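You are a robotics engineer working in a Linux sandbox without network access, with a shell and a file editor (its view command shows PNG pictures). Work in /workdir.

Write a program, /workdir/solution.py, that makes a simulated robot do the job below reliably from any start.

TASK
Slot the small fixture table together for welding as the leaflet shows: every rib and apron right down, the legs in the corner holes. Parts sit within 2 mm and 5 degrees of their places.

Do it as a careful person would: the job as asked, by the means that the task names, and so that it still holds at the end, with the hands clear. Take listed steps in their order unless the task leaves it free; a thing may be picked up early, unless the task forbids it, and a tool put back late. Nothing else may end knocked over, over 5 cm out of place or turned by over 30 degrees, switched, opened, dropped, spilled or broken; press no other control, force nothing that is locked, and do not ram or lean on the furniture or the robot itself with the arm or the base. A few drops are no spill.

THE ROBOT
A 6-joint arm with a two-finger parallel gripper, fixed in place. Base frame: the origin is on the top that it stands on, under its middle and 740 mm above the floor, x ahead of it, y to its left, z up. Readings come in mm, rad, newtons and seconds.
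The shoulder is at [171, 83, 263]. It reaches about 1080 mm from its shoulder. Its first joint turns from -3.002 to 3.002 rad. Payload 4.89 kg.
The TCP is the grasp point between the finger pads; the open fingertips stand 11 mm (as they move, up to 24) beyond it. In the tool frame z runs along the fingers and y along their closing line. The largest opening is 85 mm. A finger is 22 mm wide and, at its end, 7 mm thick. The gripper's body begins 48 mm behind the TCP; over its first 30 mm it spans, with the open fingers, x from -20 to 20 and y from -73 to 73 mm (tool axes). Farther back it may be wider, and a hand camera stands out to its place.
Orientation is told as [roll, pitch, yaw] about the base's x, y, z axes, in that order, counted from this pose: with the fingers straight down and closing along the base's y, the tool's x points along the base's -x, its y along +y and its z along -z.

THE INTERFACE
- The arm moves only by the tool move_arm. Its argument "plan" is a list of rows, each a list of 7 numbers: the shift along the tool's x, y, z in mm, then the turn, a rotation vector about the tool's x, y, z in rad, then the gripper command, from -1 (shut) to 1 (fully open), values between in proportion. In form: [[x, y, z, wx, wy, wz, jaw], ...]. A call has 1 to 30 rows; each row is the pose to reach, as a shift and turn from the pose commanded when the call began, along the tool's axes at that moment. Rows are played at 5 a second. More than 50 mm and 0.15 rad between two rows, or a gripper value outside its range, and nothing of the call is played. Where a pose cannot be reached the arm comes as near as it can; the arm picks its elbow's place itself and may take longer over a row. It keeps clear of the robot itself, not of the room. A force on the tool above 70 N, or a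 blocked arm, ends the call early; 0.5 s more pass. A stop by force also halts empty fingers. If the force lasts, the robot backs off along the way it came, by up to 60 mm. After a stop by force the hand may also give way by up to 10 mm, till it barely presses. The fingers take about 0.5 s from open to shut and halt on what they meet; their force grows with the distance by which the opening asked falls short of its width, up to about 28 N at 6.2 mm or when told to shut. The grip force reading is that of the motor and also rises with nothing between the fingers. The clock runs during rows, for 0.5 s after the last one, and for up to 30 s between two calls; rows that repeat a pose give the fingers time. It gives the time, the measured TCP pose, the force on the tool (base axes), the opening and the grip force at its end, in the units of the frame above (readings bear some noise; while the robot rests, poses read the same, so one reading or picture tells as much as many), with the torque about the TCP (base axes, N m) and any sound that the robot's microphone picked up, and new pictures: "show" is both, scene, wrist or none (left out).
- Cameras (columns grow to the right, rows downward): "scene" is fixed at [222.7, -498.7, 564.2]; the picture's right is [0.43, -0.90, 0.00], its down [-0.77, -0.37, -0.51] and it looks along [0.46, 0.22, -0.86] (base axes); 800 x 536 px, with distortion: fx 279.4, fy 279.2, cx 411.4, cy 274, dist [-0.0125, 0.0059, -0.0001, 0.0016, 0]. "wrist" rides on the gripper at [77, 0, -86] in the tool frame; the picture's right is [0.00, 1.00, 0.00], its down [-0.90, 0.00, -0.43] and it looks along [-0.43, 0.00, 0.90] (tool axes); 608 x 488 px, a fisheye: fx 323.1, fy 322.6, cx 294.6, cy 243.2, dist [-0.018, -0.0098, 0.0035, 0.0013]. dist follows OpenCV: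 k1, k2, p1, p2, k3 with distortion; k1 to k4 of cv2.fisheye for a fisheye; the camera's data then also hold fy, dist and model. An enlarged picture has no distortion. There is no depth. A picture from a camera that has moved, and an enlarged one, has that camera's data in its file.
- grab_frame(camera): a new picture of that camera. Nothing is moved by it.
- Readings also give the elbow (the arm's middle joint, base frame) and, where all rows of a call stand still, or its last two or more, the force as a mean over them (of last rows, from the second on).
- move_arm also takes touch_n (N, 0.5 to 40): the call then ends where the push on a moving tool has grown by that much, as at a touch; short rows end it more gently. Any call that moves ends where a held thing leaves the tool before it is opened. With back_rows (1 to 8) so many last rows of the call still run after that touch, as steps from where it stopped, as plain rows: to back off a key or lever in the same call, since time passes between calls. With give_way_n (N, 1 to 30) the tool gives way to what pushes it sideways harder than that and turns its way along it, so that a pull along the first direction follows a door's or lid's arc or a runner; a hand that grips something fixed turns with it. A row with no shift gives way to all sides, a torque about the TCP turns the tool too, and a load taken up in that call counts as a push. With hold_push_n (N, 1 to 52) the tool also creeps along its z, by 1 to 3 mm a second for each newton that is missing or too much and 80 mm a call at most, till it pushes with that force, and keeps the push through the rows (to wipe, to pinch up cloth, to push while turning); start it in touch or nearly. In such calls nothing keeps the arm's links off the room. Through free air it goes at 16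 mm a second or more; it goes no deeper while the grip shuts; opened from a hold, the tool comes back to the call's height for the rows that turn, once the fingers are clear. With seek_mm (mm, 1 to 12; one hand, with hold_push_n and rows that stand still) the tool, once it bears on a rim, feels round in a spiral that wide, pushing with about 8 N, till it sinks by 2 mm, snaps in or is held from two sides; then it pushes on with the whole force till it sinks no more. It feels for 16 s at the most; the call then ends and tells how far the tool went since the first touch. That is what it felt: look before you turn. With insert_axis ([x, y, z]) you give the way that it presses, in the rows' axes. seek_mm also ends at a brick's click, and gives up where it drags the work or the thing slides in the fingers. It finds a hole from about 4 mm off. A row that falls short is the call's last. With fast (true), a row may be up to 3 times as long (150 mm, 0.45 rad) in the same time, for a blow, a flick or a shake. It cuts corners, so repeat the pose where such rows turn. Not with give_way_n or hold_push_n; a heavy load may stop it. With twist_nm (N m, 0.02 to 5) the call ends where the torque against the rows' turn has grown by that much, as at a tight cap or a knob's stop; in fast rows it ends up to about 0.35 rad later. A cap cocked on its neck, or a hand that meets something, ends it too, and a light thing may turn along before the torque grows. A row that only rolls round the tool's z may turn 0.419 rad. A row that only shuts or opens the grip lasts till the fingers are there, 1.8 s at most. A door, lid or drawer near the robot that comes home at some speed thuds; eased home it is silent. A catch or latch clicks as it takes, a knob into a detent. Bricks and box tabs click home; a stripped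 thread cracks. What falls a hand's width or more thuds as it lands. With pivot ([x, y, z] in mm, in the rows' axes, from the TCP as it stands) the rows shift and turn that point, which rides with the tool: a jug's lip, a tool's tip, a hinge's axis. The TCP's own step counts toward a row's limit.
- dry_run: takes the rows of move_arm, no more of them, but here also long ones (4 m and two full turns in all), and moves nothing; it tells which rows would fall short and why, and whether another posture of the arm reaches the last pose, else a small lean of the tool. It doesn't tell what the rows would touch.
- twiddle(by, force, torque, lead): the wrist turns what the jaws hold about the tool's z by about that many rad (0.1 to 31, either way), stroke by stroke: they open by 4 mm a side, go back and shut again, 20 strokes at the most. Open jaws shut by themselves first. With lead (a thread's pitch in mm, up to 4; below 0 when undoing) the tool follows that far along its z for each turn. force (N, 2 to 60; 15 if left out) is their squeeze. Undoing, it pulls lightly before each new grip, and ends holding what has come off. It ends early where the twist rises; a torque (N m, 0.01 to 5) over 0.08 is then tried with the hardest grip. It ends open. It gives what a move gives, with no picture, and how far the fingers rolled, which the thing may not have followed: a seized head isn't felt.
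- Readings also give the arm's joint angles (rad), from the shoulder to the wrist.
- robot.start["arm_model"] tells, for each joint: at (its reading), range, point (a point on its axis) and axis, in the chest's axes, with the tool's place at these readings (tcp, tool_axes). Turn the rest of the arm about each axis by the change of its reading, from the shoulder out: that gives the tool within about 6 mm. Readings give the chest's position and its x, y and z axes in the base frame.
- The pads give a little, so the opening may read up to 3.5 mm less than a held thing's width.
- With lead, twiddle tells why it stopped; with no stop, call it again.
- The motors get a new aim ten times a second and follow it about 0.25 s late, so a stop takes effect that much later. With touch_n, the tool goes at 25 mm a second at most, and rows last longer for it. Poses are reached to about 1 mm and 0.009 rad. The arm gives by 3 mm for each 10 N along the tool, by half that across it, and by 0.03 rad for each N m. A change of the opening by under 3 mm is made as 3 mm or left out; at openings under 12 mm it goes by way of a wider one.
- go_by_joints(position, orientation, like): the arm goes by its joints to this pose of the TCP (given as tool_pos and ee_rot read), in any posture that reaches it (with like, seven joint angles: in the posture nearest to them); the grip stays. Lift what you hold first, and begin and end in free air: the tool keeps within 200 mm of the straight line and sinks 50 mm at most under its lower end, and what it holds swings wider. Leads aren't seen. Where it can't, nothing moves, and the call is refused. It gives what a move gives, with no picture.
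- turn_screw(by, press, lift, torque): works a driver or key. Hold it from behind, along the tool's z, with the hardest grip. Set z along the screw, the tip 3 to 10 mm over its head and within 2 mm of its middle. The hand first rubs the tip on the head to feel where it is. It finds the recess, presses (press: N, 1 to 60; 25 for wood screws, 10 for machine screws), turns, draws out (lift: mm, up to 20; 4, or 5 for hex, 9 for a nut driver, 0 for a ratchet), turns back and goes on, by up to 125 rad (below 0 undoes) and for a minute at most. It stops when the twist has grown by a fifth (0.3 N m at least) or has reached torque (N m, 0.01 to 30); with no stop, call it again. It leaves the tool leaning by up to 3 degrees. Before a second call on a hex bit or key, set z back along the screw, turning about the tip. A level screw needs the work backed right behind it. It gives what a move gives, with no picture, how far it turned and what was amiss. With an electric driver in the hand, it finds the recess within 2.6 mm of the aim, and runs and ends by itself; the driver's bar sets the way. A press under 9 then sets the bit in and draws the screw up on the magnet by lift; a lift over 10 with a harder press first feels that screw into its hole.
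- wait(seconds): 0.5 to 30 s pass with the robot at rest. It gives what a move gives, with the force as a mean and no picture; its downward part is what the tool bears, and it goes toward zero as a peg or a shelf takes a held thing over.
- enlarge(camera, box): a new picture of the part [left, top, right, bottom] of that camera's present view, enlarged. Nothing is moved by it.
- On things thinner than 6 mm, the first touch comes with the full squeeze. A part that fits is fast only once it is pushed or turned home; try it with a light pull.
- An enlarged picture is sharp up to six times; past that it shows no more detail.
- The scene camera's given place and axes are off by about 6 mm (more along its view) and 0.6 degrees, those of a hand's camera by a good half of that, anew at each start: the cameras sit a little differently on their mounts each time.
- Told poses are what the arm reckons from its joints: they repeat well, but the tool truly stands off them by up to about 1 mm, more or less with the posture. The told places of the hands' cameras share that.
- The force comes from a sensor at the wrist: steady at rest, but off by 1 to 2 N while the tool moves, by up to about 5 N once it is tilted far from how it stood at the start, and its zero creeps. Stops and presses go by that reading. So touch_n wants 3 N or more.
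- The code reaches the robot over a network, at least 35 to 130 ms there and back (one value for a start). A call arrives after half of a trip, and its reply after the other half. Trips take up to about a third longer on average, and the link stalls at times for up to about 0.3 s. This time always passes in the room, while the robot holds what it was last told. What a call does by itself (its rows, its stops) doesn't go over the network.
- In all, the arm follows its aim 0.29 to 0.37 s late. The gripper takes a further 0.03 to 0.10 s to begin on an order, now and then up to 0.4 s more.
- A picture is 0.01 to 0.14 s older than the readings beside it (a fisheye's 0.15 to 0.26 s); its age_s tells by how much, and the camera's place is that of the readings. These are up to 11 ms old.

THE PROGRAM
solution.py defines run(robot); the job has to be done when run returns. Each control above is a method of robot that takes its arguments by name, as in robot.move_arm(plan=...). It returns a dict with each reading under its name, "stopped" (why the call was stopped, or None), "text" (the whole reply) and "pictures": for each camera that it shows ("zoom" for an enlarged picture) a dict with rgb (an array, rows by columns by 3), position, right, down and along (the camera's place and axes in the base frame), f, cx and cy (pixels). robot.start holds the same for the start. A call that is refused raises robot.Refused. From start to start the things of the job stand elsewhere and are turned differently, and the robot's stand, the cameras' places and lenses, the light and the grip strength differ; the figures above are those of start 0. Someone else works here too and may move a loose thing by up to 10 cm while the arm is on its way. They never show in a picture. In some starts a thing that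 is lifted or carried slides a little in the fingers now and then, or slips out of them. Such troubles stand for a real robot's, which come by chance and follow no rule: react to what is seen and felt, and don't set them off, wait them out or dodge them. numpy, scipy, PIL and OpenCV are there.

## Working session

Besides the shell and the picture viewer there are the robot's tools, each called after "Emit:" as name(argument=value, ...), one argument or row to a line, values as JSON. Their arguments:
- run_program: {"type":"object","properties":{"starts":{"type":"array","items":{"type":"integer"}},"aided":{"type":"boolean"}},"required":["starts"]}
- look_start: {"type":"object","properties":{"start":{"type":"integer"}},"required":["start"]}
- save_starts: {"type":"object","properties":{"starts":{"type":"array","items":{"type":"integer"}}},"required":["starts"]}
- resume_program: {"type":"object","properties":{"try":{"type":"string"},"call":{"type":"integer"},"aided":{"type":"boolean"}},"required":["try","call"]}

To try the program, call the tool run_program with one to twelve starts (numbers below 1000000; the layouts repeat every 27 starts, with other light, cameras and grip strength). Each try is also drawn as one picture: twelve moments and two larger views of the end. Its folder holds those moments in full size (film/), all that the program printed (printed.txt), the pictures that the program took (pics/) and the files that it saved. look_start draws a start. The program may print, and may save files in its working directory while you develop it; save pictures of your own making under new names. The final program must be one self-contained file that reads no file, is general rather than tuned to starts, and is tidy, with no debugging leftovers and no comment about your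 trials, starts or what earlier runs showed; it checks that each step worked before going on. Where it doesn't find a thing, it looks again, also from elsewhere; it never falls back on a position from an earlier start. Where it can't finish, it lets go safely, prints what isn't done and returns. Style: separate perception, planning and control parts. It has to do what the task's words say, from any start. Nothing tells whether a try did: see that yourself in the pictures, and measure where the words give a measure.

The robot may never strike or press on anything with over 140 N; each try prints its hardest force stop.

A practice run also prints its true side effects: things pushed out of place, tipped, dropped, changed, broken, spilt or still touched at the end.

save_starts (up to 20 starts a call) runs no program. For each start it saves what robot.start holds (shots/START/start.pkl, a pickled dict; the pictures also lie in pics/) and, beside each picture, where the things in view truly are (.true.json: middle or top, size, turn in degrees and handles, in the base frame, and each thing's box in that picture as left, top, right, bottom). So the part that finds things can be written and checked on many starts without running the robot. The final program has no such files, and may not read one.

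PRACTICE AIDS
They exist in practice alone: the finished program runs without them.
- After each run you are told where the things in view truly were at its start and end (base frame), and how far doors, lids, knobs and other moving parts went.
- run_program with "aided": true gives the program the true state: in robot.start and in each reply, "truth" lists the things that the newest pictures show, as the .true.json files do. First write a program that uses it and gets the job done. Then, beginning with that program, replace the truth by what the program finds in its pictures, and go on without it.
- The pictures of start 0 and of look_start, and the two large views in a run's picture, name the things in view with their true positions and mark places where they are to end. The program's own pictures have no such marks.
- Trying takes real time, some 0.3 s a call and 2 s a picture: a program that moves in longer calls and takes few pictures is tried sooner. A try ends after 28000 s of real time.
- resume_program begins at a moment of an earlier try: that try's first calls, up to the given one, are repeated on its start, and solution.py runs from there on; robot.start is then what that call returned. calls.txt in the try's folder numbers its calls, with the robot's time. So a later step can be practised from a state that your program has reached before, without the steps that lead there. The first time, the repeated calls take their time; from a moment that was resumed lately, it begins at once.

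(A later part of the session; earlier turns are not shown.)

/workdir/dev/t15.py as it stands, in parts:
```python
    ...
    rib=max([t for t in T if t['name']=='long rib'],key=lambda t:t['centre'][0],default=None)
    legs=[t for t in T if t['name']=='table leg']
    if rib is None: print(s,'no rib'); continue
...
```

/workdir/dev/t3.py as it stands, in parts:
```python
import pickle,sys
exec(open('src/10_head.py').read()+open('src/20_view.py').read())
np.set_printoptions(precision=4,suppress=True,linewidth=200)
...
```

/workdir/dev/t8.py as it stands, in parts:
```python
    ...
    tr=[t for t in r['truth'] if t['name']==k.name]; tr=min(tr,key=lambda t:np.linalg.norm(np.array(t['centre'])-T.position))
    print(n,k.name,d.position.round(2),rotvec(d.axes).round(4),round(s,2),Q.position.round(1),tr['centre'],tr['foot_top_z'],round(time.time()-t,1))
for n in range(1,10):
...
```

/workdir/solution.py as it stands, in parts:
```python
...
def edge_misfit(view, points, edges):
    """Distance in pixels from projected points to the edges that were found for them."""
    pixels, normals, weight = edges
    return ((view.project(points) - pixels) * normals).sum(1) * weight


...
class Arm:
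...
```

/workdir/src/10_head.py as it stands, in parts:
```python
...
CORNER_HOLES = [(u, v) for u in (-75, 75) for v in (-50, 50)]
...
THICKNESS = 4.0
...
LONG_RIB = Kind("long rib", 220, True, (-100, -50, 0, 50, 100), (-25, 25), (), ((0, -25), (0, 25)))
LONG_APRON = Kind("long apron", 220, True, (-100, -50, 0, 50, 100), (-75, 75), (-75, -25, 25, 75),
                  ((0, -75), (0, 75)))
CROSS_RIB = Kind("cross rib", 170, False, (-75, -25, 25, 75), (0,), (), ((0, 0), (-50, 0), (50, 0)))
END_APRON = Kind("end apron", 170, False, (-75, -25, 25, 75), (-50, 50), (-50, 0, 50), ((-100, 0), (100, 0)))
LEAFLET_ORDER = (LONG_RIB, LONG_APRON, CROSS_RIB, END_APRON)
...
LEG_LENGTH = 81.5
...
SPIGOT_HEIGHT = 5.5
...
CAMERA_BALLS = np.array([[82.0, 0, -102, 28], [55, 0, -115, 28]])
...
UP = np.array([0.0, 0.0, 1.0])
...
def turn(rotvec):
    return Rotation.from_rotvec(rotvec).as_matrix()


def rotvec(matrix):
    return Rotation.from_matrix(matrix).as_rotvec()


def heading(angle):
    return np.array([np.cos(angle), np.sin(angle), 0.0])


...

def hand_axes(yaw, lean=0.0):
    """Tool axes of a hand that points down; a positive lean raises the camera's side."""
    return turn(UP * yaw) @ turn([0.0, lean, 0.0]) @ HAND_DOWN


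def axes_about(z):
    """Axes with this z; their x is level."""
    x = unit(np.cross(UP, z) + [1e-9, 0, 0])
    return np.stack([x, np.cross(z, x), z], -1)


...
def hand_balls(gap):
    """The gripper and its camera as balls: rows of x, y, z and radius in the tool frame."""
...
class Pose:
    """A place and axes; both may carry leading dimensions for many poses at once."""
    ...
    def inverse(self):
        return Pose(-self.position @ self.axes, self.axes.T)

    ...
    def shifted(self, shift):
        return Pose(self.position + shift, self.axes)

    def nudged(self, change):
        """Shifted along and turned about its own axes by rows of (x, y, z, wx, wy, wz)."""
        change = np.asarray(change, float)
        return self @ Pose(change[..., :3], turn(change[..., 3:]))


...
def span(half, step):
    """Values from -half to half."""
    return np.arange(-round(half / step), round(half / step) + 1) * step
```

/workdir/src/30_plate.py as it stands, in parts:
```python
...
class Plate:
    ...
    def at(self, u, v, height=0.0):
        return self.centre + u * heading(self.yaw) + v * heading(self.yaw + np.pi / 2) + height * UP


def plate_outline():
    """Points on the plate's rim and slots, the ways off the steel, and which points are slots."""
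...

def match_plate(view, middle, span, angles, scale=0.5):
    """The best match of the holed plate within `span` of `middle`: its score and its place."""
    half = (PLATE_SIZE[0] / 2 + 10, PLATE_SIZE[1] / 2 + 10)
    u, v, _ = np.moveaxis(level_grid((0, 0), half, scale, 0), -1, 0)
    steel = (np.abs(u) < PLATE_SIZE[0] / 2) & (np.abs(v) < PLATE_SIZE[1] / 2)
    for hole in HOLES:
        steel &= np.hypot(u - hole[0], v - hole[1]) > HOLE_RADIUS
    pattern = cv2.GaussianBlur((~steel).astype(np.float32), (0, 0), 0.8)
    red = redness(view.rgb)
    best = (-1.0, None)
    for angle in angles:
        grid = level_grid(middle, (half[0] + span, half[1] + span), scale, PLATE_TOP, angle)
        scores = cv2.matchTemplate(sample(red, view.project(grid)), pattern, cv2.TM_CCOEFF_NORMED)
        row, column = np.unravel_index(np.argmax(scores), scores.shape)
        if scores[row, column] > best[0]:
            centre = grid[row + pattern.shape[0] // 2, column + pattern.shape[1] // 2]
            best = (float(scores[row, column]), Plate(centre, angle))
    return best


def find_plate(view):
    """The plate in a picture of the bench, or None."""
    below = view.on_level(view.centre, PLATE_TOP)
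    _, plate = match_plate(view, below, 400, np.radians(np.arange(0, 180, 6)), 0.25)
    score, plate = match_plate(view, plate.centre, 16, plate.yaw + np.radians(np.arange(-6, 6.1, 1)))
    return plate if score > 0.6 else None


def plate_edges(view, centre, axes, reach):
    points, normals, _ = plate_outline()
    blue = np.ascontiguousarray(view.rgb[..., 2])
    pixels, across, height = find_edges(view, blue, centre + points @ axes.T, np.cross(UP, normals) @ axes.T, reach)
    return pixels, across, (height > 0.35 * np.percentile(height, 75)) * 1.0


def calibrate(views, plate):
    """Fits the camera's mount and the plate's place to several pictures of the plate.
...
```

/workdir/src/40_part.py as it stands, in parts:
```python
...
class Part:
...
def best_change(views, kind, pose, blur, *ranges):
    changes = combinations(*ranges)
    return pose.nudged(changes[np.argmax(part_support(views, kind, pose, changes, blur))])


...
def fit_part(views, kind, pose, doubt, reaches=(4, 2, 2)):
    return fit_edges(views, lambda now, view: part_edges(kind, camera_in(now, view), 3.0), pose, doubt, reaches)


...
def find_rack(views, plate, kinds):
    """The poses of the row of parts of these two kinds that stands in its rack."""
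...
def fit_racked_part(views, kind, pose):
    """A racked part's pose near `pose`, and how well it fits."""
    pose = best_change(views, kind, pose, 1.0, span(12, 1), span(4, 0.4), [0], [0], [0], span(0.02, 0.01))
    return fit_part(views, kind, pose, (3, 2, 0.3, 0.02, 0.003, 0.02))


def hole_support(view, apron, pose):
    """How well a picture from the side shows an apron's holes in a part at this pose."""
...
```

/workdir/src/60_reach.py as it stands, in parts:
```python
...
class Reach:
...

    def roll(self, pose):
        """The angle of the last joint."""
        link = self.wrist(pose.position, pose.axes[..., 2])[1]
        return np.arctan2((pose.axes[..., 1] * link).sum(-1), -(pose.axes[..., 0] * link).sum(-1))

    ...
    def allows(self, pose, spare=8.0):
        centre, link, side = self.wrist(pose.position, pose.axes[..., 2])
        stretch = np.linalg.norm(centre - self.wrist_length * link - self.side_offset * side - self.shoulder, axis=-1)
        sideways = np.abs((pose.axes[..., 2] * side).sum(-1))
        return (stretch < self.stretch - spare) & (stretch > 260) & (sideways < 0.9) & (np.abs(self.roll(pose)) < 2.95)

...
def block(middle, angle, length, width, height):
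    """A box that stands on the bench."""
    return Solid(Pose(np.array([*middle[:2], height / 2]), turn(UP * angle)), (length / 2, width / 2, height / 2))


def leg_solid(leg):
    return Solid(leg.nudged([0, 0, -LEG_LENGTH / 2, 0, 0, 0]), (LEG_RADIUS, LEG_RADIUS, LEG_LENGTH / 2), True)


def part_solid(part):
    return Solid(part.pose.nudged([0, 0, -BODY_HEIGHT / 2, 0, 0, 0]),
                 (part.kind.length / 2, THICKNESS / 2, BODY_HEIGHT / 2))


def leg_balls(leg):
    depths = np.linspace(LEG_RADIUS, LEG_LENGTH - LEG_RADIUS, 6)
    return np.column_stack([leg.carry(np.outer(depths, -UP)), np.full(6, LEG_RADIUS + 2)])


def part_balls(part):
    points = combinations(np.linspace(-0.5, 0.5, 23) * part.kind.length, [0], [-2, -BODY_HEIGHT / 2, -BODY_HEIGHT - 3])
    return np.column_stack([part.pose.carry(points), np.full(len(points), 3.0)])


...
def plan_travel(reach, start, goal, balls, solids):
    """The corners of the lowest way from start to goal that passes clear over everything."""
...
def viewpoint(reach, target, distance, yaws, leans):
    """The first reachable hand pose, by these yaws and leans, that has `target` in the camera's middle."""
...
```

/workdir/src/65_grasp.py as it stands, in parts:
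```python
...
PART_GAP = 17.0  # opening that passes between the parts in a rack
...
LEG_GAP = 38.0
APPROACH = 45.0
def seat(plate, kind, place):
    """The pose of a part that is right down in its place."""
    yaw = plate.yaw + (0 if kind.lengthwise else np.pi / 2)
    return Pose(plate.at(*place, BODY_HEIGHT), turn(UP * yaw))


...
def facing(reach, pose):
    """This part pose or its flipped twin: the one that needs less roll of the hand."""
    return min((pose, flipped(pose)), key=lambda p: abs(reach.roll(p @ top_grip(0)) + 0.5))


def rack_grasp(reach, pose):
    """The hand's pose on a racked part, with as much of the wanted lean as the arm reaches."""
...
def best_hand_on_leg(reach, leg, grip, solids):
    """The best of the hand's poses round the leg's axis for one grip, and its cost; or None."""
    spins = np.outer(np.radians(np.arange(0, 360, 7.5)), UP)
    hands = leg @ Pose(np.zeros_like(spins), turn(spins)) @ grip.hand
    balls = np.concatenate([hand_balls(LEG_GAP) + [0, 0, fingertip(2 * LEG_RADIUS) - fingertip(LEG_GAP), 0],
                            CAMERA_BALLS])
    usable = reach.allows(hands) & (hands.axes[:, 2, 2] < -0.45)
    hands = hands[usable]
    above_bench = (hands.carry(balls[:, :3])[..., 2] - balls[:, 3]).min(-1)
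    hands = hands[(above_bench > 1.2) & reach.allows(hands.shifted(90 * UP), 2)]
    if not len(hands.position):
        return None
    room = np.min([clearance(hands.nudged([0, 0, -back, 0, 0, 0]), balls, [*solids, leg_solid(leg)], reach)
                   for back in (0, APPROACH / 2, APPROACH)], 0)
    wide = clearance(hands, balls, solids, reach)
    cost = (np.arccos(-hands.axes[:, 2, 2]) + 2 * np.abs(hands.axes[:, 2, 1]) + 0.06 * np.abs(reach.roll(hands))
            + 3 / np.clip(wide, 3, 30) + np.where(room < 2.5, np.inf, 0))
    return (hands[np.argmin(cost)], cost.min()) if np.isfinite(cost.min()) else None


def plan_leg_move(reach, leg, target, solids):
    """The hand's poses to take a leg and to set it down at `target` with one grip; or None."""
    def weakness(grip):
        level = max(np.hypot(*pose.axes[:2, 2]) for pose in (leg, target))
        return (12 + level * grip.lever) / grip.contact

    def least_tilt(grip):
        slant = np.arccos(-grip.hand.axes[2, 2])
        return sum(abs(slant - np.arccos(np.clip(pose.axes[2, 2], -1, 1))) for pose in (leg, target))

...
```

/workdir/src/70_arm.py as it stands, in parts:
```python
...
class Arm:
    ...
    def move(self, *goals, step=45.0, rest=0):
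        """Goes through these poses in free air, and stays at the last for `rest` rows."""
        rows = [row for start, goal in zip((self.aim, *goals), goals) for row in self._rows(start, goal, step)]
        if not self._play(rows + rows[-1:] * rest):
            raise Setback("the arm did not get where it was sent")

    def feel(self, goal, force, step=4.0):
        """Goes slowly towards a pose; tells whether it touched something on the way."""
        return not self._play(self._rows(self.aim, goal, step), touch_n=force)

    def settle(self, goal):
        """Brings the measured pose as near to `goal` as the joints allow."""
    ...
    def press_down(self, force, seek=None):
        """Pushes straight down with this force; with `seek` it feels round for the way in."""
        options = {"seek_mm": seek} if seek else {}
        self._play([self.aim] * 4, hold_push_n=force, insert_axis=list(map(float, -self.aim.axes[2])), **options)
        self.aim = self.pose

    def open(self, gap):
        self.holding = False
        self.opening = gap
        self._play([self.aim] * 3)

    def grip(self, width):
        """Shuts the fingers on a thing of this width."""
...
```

```bash
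cd /workdir && sed -i 's/cost = (np.arccos(-hands.axes\[:, 2, 2\])/cost = (tilt_of(-hands.axes[..., 2])/; s/slant = np.arccos(-grip.hand.axes\[2, 2\])/slant = tilt_of(-grip.hand.axes[:, 2])/; s/abs(slant - np.arccos(np.clip(pose.axes\[2, 2\], -1, 1)))/abs(slant - tilt_of(pose.axes[:, 2]))/; s/level = max(np.hypot(\*pose.axes\[:2, 2\]) for pose in (leg, target))/level = max(np.sin(tilt_of(pose.axes[:, 2])) for pose in (leg, target))/' src/65_grasp.py && python - <<'E'
s=open('src/10_head.py').read()
s=s.replace('''def hand_axes(''','''def tilt_of(direction):
    """The angle between a direction and the vertical."""
    return np.arccos(np.clip(direction[..., 2], -1, 1))


def hand_axes(''')
open('src/10_head.py','w').write(s)
s=open('src/30_plate.py').read()
s=s.replace('def match_plate(view, middle, span, angles','def match_plate(view, middle, radius, angles').replace('within `span` of','within `radius` of').replace('(half[0] + span, half[1] + span)','(half[0] + radius, half[1] + radius)')
s+='''def plate_as_seen(view, plate):
    """The plate, shifted by the fraction of a millimetre that makes it fit this picture best."""
    axes = turn(UP * plate.yaw)
    points = plate.centre + plate_outline()[0] @ axes.T
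    edges = plate_edges(view, plate.centre, axes, 3.5)
    shift = least_squares(lambda x: np.r_[edge_misfit(view, points + [*x, 0], edges), x * 2], np.zeros(2),
                          loss="cauchy", f_scale=0.7).x
    return Plate(plate.centre + [*np.clip(shift, -0.6, 0.6), 0], plate.yaw)


'''
open('src/30_plate.py','w').write(s)
s=open('src/60_reach.py').read()
s=s.replace('''    def roll(self, pose):''','''    def bearing(self, place):
        return np.arctan2(*(place - self.shoulder)[1::-1])

    def roll(self, pose):''')
open('src/60_reach.py','w').write(s)
E
cat > dev/rec.py <<'E'
import pickle, traceback, time
class Rec:
    def __init__(s, robot): s.r = robot; s.start = robot.start; s.Refused = robot.Refused; s.log = []; s.tag = ''; s.truth = {}; s.last = robot.start; s.extra = {}
    def __getattr__(s, name):
        def call(**kw):
            r = getattr(s.r, name)(**kw)
            if 'tool_pos' in r: s.last = r
            e = {k: v for k, v in r.items() if k != 'pictures'}
            e['pictures'] = {k: {**p, 'rgb': cv2.imencode('.png', np.asarray(p['rgb']))[1]} for k, p in (r.get('pictures') or {}).items()}
            e.update(call=name, kw=kw, tag=s.tag, n=len(s.log) + 1, reading={k: v for k, v in s.last.items() if k not in ('pictures', 'truth', 'arm_model')})
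            s.log.append(e)
            if r.get('truth'): s.seen = r['truth']
            return r
        return call
    def save(s): pickle.dump({'log': s.log, 'arm_model': s.start.get('arm_model'), **s.extra}, open('out.pkl', 'wb'))
E
cat > dev/exp2.py <<'E'
PART_BOX = (175, 0, 415, 320); WIDE_BOX = (125, 60, 465, 400)
def run(robot):
    robot = Rec(robot)
    try: job(robot)
    except Exception: traceback.print_exc()
    finally: robot.save()
def job(robot):
    arm = Arm(robot); reach = arm.reach
    def look(tag, box=None):
        robot.tag = tag; v = arm.look(box); robot.tag = ''; return v
    def high(goal):
        h = max(arm.aim.position[2], min(goal.position[2], 170))
        arm.move(arm.aim.shifted((h - arm.aim.position[2]) * UP), goal, rest=2)
    arm.move(arm.aim.shifted((370 - arm.aim.position[2]) * UP), Pose(np.array([400., -480, 370]), hand_axes(0, 0.3)), rest=2)
    plate = find_plate(look('first')); views = []
    for yaw, d in [(1.3, (0, 50, 0)), (0, (30, -40, 0)), (-np.pi / 2, (-30, 30, 0)), (-np.pi, (30, -50, 0))]:
        high(viewpoint(reach, plate.centre + d, 260, [yaw], [0.21])); views.append(look('cal', WIDE_BOX))
        if yaw == 0: robot.tag = 'scene'; robot.grab_frame(camera='scene')
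    arm.mount, plate, share = calibrate(views, plate); robot.extra.update(mount=arm.mount, plate=(plate.centre, plate.yaw))
    views = []; T = {}
    for a, b in [(-400, 70), (-250, 150), (-80, 50), (110, 130), (300, 40)]:
        t = plate.at(a, -b); be = reach.bearing(t)
        for dist in (380, 340, 300):
            p = viewpoint(reach, t, dist, [be - 2.6, be - 1.6, be], [0.44, 0.55, 0.3])
            if p: break
        high(p); views.append(look('survey'))
        for t in robot.seen: T[t['name'] + str(t['centre'])] = t
    T = list(T.values()); parts = []
    for kinds in ((CROSS_RIB, END_APRON), (LONG_RIB, LONG_APRON)):
        P = find_rack(views, plate, kinds); mid = np.mean([p.position for p in P], 0) - 15 * UP
        yaw = plate.yaw + (np.pi / 2 if kinds[0].lengthwise else 0)
        high(viewpoint(reach, mid, 300, [yaw, yaw - np.pi, yaw + 0.3, yaw - np.pi - 0.3], [-0.15, -0.05])); z = look('rack', (140, 90, 450, 370))
        for p in P:
            q, sh = fit_racked_part([z], kinds[0], p); parts.append(Part(kinds[int(hole_support(z, kinds[1], q) > 0.17)], q))
    legs = []
    for t in T:
        if t['name'] != 'table leg': continue
        a = UP if t['tilt'] == 0 else heading(np.radians(t['yaw'] + 90))
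        if t['tilt'] and (a[0] < -.5 or a[1] > .5): a = -a
        legs.append(Pose(np.array(t['centre']) + 40.75 * a, axes_about(a)))
    fixed = [block(plate.centre, plate.yaw, 330, 175, 22)]; seated = []
    def solids(but=None): return fixed + [part_solid(p) for p in parts + seated if p is not but] + [leg_solid(l) for l in legs if l is not but]
    def balls(): return np.concatenate([hand_balls(arm.gap), CAMERA_BALLS])
    def fallen(name, where):
        arm.open(85); arm.move(arm.aim.shifted(max(0, 170 - arm.aim.position[2]) * UP)); be = reach.bearing(where); where = np.array([*where[:2], 20.])
        for yaws in ([be + 0.9, be + 1.5], [be - 0.9, be - 1.5], [be - 2.7]):
            p = viewpoint(reach, where, 300, yaws, [0.1, 0, -0.15, -0.3, 0.6, 0.8])
            if p: high(p); look('fallen'); look('fallenz', WIDE_BOX)
        return [t for t in robot.seen if t['name'] == name and np.linalg.norm(t['centre'] - where) < 200]
    for kind in LEAFLET_ORDER:
        for place in kind.places:
          for attempt in range(3):
            part = next((p for p in parts if p.kind is kind), None)
            if part is None: break
            stage = 'pick'
            try:
                hand = rack_grasp(reach, part.pose); arm.opening = PART_GAP
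                arm.move(*plan_travel(reach, arm.aim, hand.shifted(75 * UP), balls(), solids()), rest=2)
                pose, share = fit_racked_part([look('pre', PART_BOX)], kind, facing(reach, part.pose))
                if share < 0.6: print(kind.name, 'MISSING', share, [t for t in robot.seen if t['name'] == kind.name]); parts.remove(part); continue
                hand = rack_grasp(reach, pose); pose = facing(reach, pose)
                arm.move(hand.shifted(27 * UP))
                if arm.feel(hand, 5): print('touched at pick'); arm.move(hand.shifted(75 * UP)); parts.remove(part); continue
                arm.grip(THICKNESS); held = arm.pose.inverse() @ pose; t0 = robot.last['time_s']; stage = 'lift'
                arm.move(hand.shifted(25 * UP), step=12); stage = 'carry'
                goal = facing(reach, seat(plate, kind, place)); h = 10 if kind.lengthwise else 46
                hover = (goal @ held.inverse()).shifted(h * UP)
                arm.move(*plan_travel(reach, arm.aim, hover.shifted(10 * UP), np.concatenate([balls(), part_balls(Part(kind, held))]), solids(part))[:2], step=30)
                stage = 'lower'; arm.move(hover, step=15, rest=2); stage = 'hover'
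                view = look('hover', PART_BOX); exp = arm.pose @ held
                tr = min([t for t in robot.seen if t['name'] == kind.name], key=lambda t: np.linalg.norm(t['centre'] - exp.position))
                robot.log[-1]['exp'] = (exp.position, exp.axes, kind.name)
                p2 = best_change([view], kind, exp, 1.0, span(4, 0.5), span(3, 0.15), [0], [0], [0], span(0.02, 0.002))
                p2, share = fit_part([view], kind, p2, (2, 2, 0.05, 1e-4, 0.001, 0.02)); d = exp.inverse() @ p2
                e = exp.axes.T @ (tr['centre'] - exp.position + 22.7 * UP)
                goal = facing(reach, seat(plate_as_seen(view, plate), kind, place)); hand = goal @ (arm.pose.inverse() @ p2).inverse()
                arm.settle(hand.shifted(h * UP)); stage = 'insert'; off = arm.aim.position - hand.position - h * UP
                arm.feel(arm.aim.shifted(-(h + 3) * UP), 8, 3); z1 = arm.pose.position[2] - hand.position[2]
                if z1 > 1.5: arm.press_down(12, 2)
                z2 = arm.pose.position[2] - hand.position[2]
                arm.open(PART_GAP); arm.move(arm.aim.shifted(75 * UP), step=25, rest=1); look('after', PART_BOX)
                tr2 = min([t for t in robot.seen if t['name'] == kind.name], key=lambda t: np.linalg.norm(t['centre'] - goal.position))
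                print(kind.name[:7], 'true', e.round(0), tr['tilt'], 'fit', d.position[:2].round(1), rotvec(d.axes)[2].round(3), round(share, 2), 'z %.1f %.1f' % (z1, z2), 'OK' if tr2['foot_top_z'][1] < 47.5 else 'BAD %s' % tr2)
                parts.remove(part); seated.append(Part(kind, goal)); break
            except Setback as e:
                w = arm.pose.position; print(kind.name, 'SETBACK', e, stage, 'dt %.1f' % (robot.last['time_s'] - t0), 'moved', (w - pose.position + [0, 0, -3]).round(), 'row', robot.last['stopped'] and robot.last['stopped'][:18], 'of', len(robot.log[-1]['kw']['plan']))
                print('    ', [(t['centre'], t['yaw'], t['tilt']) for t in fallen(kind.name, w)])
    for hole in CORNER_HOLES:
        if not legs: break
        leg = legs.pop(0); stage = 'pick'
        try:
            mid = leg.position - 30 * leg.axes[:, 2]; be = reach.bearing(mid); arm.opening = 85
            for yaws in ([be + 0.8, be + 1.3], [be - 0.8, be - 1.3]):
                p = viewpoint(reach, mid, 240, yaws, [0.1, 0, -0.15, -0.3, -0.45])
                if p: arm.move(*plan_travel(reach, arm.aim, p, balls(), solids()), rest=2); look('leg', (185, 130, 405, 350))
            tr = min([t for t in robot.seen if t['name'] == 'table leg'], key=lambda t: np.linalg.norm(t['centre'] - mid))
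            new = np.array(tr['centre']) + 40.75 * leg.axes[:, 2]
            if np.linalg.norm(new - leg.position) > 3: print('leg MOVED', leg.position, tr)
            leg = Pose(new, leg.axes)
            target = Pose(plate.at(*hole, LEG_LENGTH - SPIGOT_HEIGHT), np.eye(3))
            for _ in range(2):
                plan = plan_leg_move(reach, leg, target, solids()[1:]); goal = target
                if plan is None: goal = Pose(plate.centre + [140, 130, 6.5], axes_about(heading(2.3))); plan = plan_leg_move(reach, leg, goal, solids())
                if plan is None: print('no plan', leg.position); break
                pick, place = plan; arm.opening = LEG_GAP
                arm.move(*plan_travel(reach, arm.aim, pick.nudged([0, 0, -APPROACH, 0, 0, 0]), balls(), solids() + [leg_solid(leg)]), rest=2); look('legpre')
                if arm.feel(pick, 4): print('touched at leg pick', (arm.pose.position - pick.position).round(1))
                arm.grip(25); held = arm.pose.inverse() @ leg; t0 = robot.last['time_s']; stage = 'lift'; gap = arm.gap; f0 = arm.force
                arm.move(arm.aim.shifted(25 * UP), step=12); stage = 'carry'; w = arm.force[2] - f0[2]
                arm.move(*plan_travel(reach, arm.aim, place.shifted(55 * UP), np.concatenate([balls(), leg_balls(held)]), solids()), step=30, rest=2)
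                stage = 'hover'; look('leghover', (145, 90, 445, 390)); exp = arm.pose @ held; robot.log[-1]['exp'] = (exp.position, exp.axes, 'leg')
                tr = min([t for t in robot.seen if t['name'] == 'table leg'], key=lambda t: np.linalg.norm(t['centre'] - exp.position))
                e = tr['centre'] - exp.position + 40.75 * exp.axes[:, 2]
                arm.move(place.shifted(14 * UP), step=15); stage = 'insert'; arm.feel(place.shifted(-3 * UP), 6, 3); z1 = arm.pose.position[2] - place.position[2]
                if z1 > 2 and goal is target: arm.press_down(10, 4)
                z2 = arm.pose.position[2] - place.position[2]
                arm.open(33); arm.move(arm.aim.nudged([0, 0, -APPROACH, 0, 0, 0]), step=15, rest=1); look('legafter')
                tr2 = min([t for t in robot.seen if t['name'] == 'table leg'], key=lambda t: np.linalg.norm(t['centre'] - goal.position))
                print('leg tilt %.0f' % np.degrees(tilt_of(-pick.axes[:, 2])), 'gap', gap, 'w %.1f' % w, 'true', e.round(0), tr['tilt'], 'z %.1f %.1f' % (z1, z2), tr2['centre'], tr2['tilt'])
                if goal is target: fixed.append(leg_solid(target)); break
                a = heading(np.radians(tr2['yaw'] + 90)); a *= np.sign(a @ goal.axes[:, 2]); leg = Pose(tr2['centre'] + 40.75 * a, axes_about(a))
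        except Setback as e:
            w = arm.pose.position; print('leg SETBACK', e, stage, 'dt %.1f' % (robot.last['time_s'] - t0), 'moved', (w - pick.position).round(), 'row', robot.last['stopped'] and robot.last['stopped'][:18])
            print('    ', [(t['centre'], t['yaw'], t['tilt']) for t in fallen('table leg', w)])
    arm.opening = 85; arm.move(arm.aim.shifted(100 * UP))
    for yaw in (0.8, -0.8, -2.4):
        high(viewpoint(reach, plate.centre + 30 * UP, 300, [yaw], [-0.1])); look('final', WIDE_BOX)
E
cat src/*.py dev/rec.py dev/exp2.py > solution.py; python -c "import solution"
```

```text
(no output)
```

Emit:
run_program(
  starts=[33,34],
  aided=true,
)

```text
start 33: the program ran to its end; ended at 197 s after 96 calls; force stops 0; side effects: none; picture: runs/009_start33/film.png
truly, at the start (base frame, mm): long rib middle [354.0, -810.0, 27.0], turned 90.0 degrees; long apron middle [318.0, -810.0, 27.0], turned 90.0 degrees; long apron middle [282.0, -810.0, 27.0], turned 90.0 degrees; long rib middle [246.0, -810.0, 27.0], turned 90.0 degrees; cross rib middle [330.0, -282.0, 27.0], turned 180.0 degrees; end apron middle [330.0, -246.0, 27.0], turned 180.0 degrees; cross rib middle [330.0, -210.0, 27.0], turned 180.0 degrees; cross rib middle [330.0, -174.0, 27.0], turned 180.0 degrees; end apron middle [330.0, -138.0, 27.0], turned 180.0 degrees; table leg middle [417.0, -953.0, 12.0], turned 174.0 degrees; table leg middle [472.0, -828.0, 41.0], turned 72.0 degrees; table leg middle [487.0, -592.0, 41.0], turned 89.0 degrees; table leg middle [483.0, -648.0, 41.0], turned 165.0 degrees; fixture table leaflet middle [5.0, -485.0, 133.0], turned 89.0 degrees
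truly, at the end (base frame, mm): long rib middle [355.0, -500.0, 23.0], turned 90.0 degrees; long apron middle [405.0, -500.0, 23.0], turned 90.0 degrees; long apron middle [255.0, -500.0, 23.0], turned 90.0 degrees; long rib middle [305.0, -500.0, 23.0], turned 90.0 degrees; cross rib middle [330.0, -282.0, 27.0], turned 180.0 degrees; end apron middle [330.0, -246.0, 27.0], turned 180.0 degrees; cross rib middle [330.0, -210.0, 27.0], turned 180.0 degrees; cross rib middle [330.0, -174.0, 27.0], turned 180.0 degrees; end apron middle [330.0, -138.0, 27.0], turned 180.0 degrees; table leg middle [417.0, -953.0, 12.0], turned 174.0 degrees; table leg middle [472.0, -828.0, 41.0], turned 72.0 degrees; table leg middle [487.0, -592.0, 41.0], turned 89.0 degrees; table leg middle [483.0, -648.0, 41.0], turned 165.0 degrees; fixture table leaflet middle [5.0, -485.0, 133.0], turned 89.0 degrees
long ri true [-0. -0.  1.] 0 fit [0.1 0.9] 0.001 0.7 z -0.4 -0.4 OK
long ri true [ 0. -0.  0.] 0 fit [-0.4  0.8] 0.0 0.66 z -0.6 -0.6 OK
long ap true [ 0. -0.  1.] 0 fit [-0.2  0.7] 0.001 0.77 z -0.5 -0.5 OK
long ap true [ 1. -1. -0.] 1 fit [-0.   0.4] -0.001 0.75 z 3.0 -0.6 OK
Traceback (most recent call last):
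  File "solution.py", line 1108, in run
    try: job(robot)
         ~~~^^^^^^^
  File "solution.py", line 1162, in job
    arm.move(*plan_travel(reach, arm.aim, hand.shifted(75 * UP), balls(), solids()), rest=2)
                                          ^^^^^^^^^^^^
AttributeError: 'NoneType' object has no attribute 'shifted'

start 34: the program ran to its end; ended at 179 s after 96 calls; force stops 0; side effects: none; picture: runs/009_start34/film.png
truly, at the start (base frame, mm): long rib middle [354.0, -760.0, 27.0], turned 90.0 degrees; long apron middle [318.0, -760.0, 27.0], turned 90.0 degrees; long apron middle [282.0, -760.0, 27.0], turned 90.0 degrees; long rib middle [246.0, -760.0, 27.0], turned 90.0 degrees; cross rib middle [330.0, -232.0, 27.0], turned 180.0 degrees; end apron middle [330.0, -196.0, 27.0], turned 180.0 degrees; cross rib middle [330.0, -160.0, 27.0], turned 180.0 degrees; cross rib middle [330.0, -124.0, 27.0], turned 180.0 degrees; end apron middle [330.0, -88.0, 27.0], turned 180.0 degrees; table leg middle [497.0, -924.0, 41.0], turned -78.0 degrees; table leg middle [509.0, -836.0, 41.0], turned -144.0 degrees; table leg middle [511.0, -698.0, 41.0], turned -138.0 degrees; table leg middle [468.0, -522.0, 41.0], turned -26.0 degrees
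truly, at the end (base frame, mm): long rib middle [355.0, -450.0, 23.0], turned 90.0 degrees; long apron middle [405.0, -450.0, 23.0], turned 90.0 degrees; long apron middle [255.0, -450.0, 23.0], turned 90.0 degrees; long rib middle [305.0, -450.0, 23.0], turned 90.0 degrees; cross rib middle [330.0, -232.0, 27.0], turned 180.0 degrees; end apron middle [330.0, -196.0, 27.0], turned 180.0 degrees; cross rib middle [330.0, -160.0, 27.0], turned 180.0 degrees; cross rib middle [330.0, -124.0, 27.0], turned 180.0 degrees; end apron middle [330.0, -88.0, 27.0], turned 180.0 degrees; table leg middle [497.0, -924.0, 41.0], turned -78.0 degrees; table leg middle [509.0, -836.0, 41.0], turned -144.0 degrees; table leg middle [511.0, -698.0, 41.0], turned -138.0 degrees; table leg middle [468.0, -522.0, 41.0], turned -26.0 degrees; fixture table leaflet middle [12.0, -508.0, 133.0], turned 94.0 degrees
long ri true [ 0. -1.  1.] 1 fit [0.8 0.9] 0.005 0.73 z -0.6 -0.6 OK
long ri true [-0.  0.  1.] 0 fit [-0.2  0.8] 0.0 0.6 z -0.5 -0.5 OK
long ap true [ 0. -1.  1.] 0 fit [0.1 0.5] 0.002 0.7 z -0.6 -0.6 OK
long ap true [ 0. -1. -5.] 1 fit [3.  0.3] -0.005 0.5 z 10.3 4.5 OK
Traceback (most recent call last):
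  File "solution.py", line 1108, in run
    try: job(robot)
         ~~~^^^^^^^
  File "solution.py", line 1162, in job
    arm.move(*plan_travel(reach, arm.aim, hand.shifted(75 * UP), balls(), solids()), rest=2)
                                          ^^^^^^^^^^^^
AttributeError: 'NoneType' object has no attribute 'shifted'
```

```bash
cd /workdir && sed -i 's/(stretch > 260)/(stretch > 165)/' src/60_reach.py && cat src/*.py dev/rec.py dev/exp2.py > solution.py; python -c "import solution"
```

```text
(no output)
```

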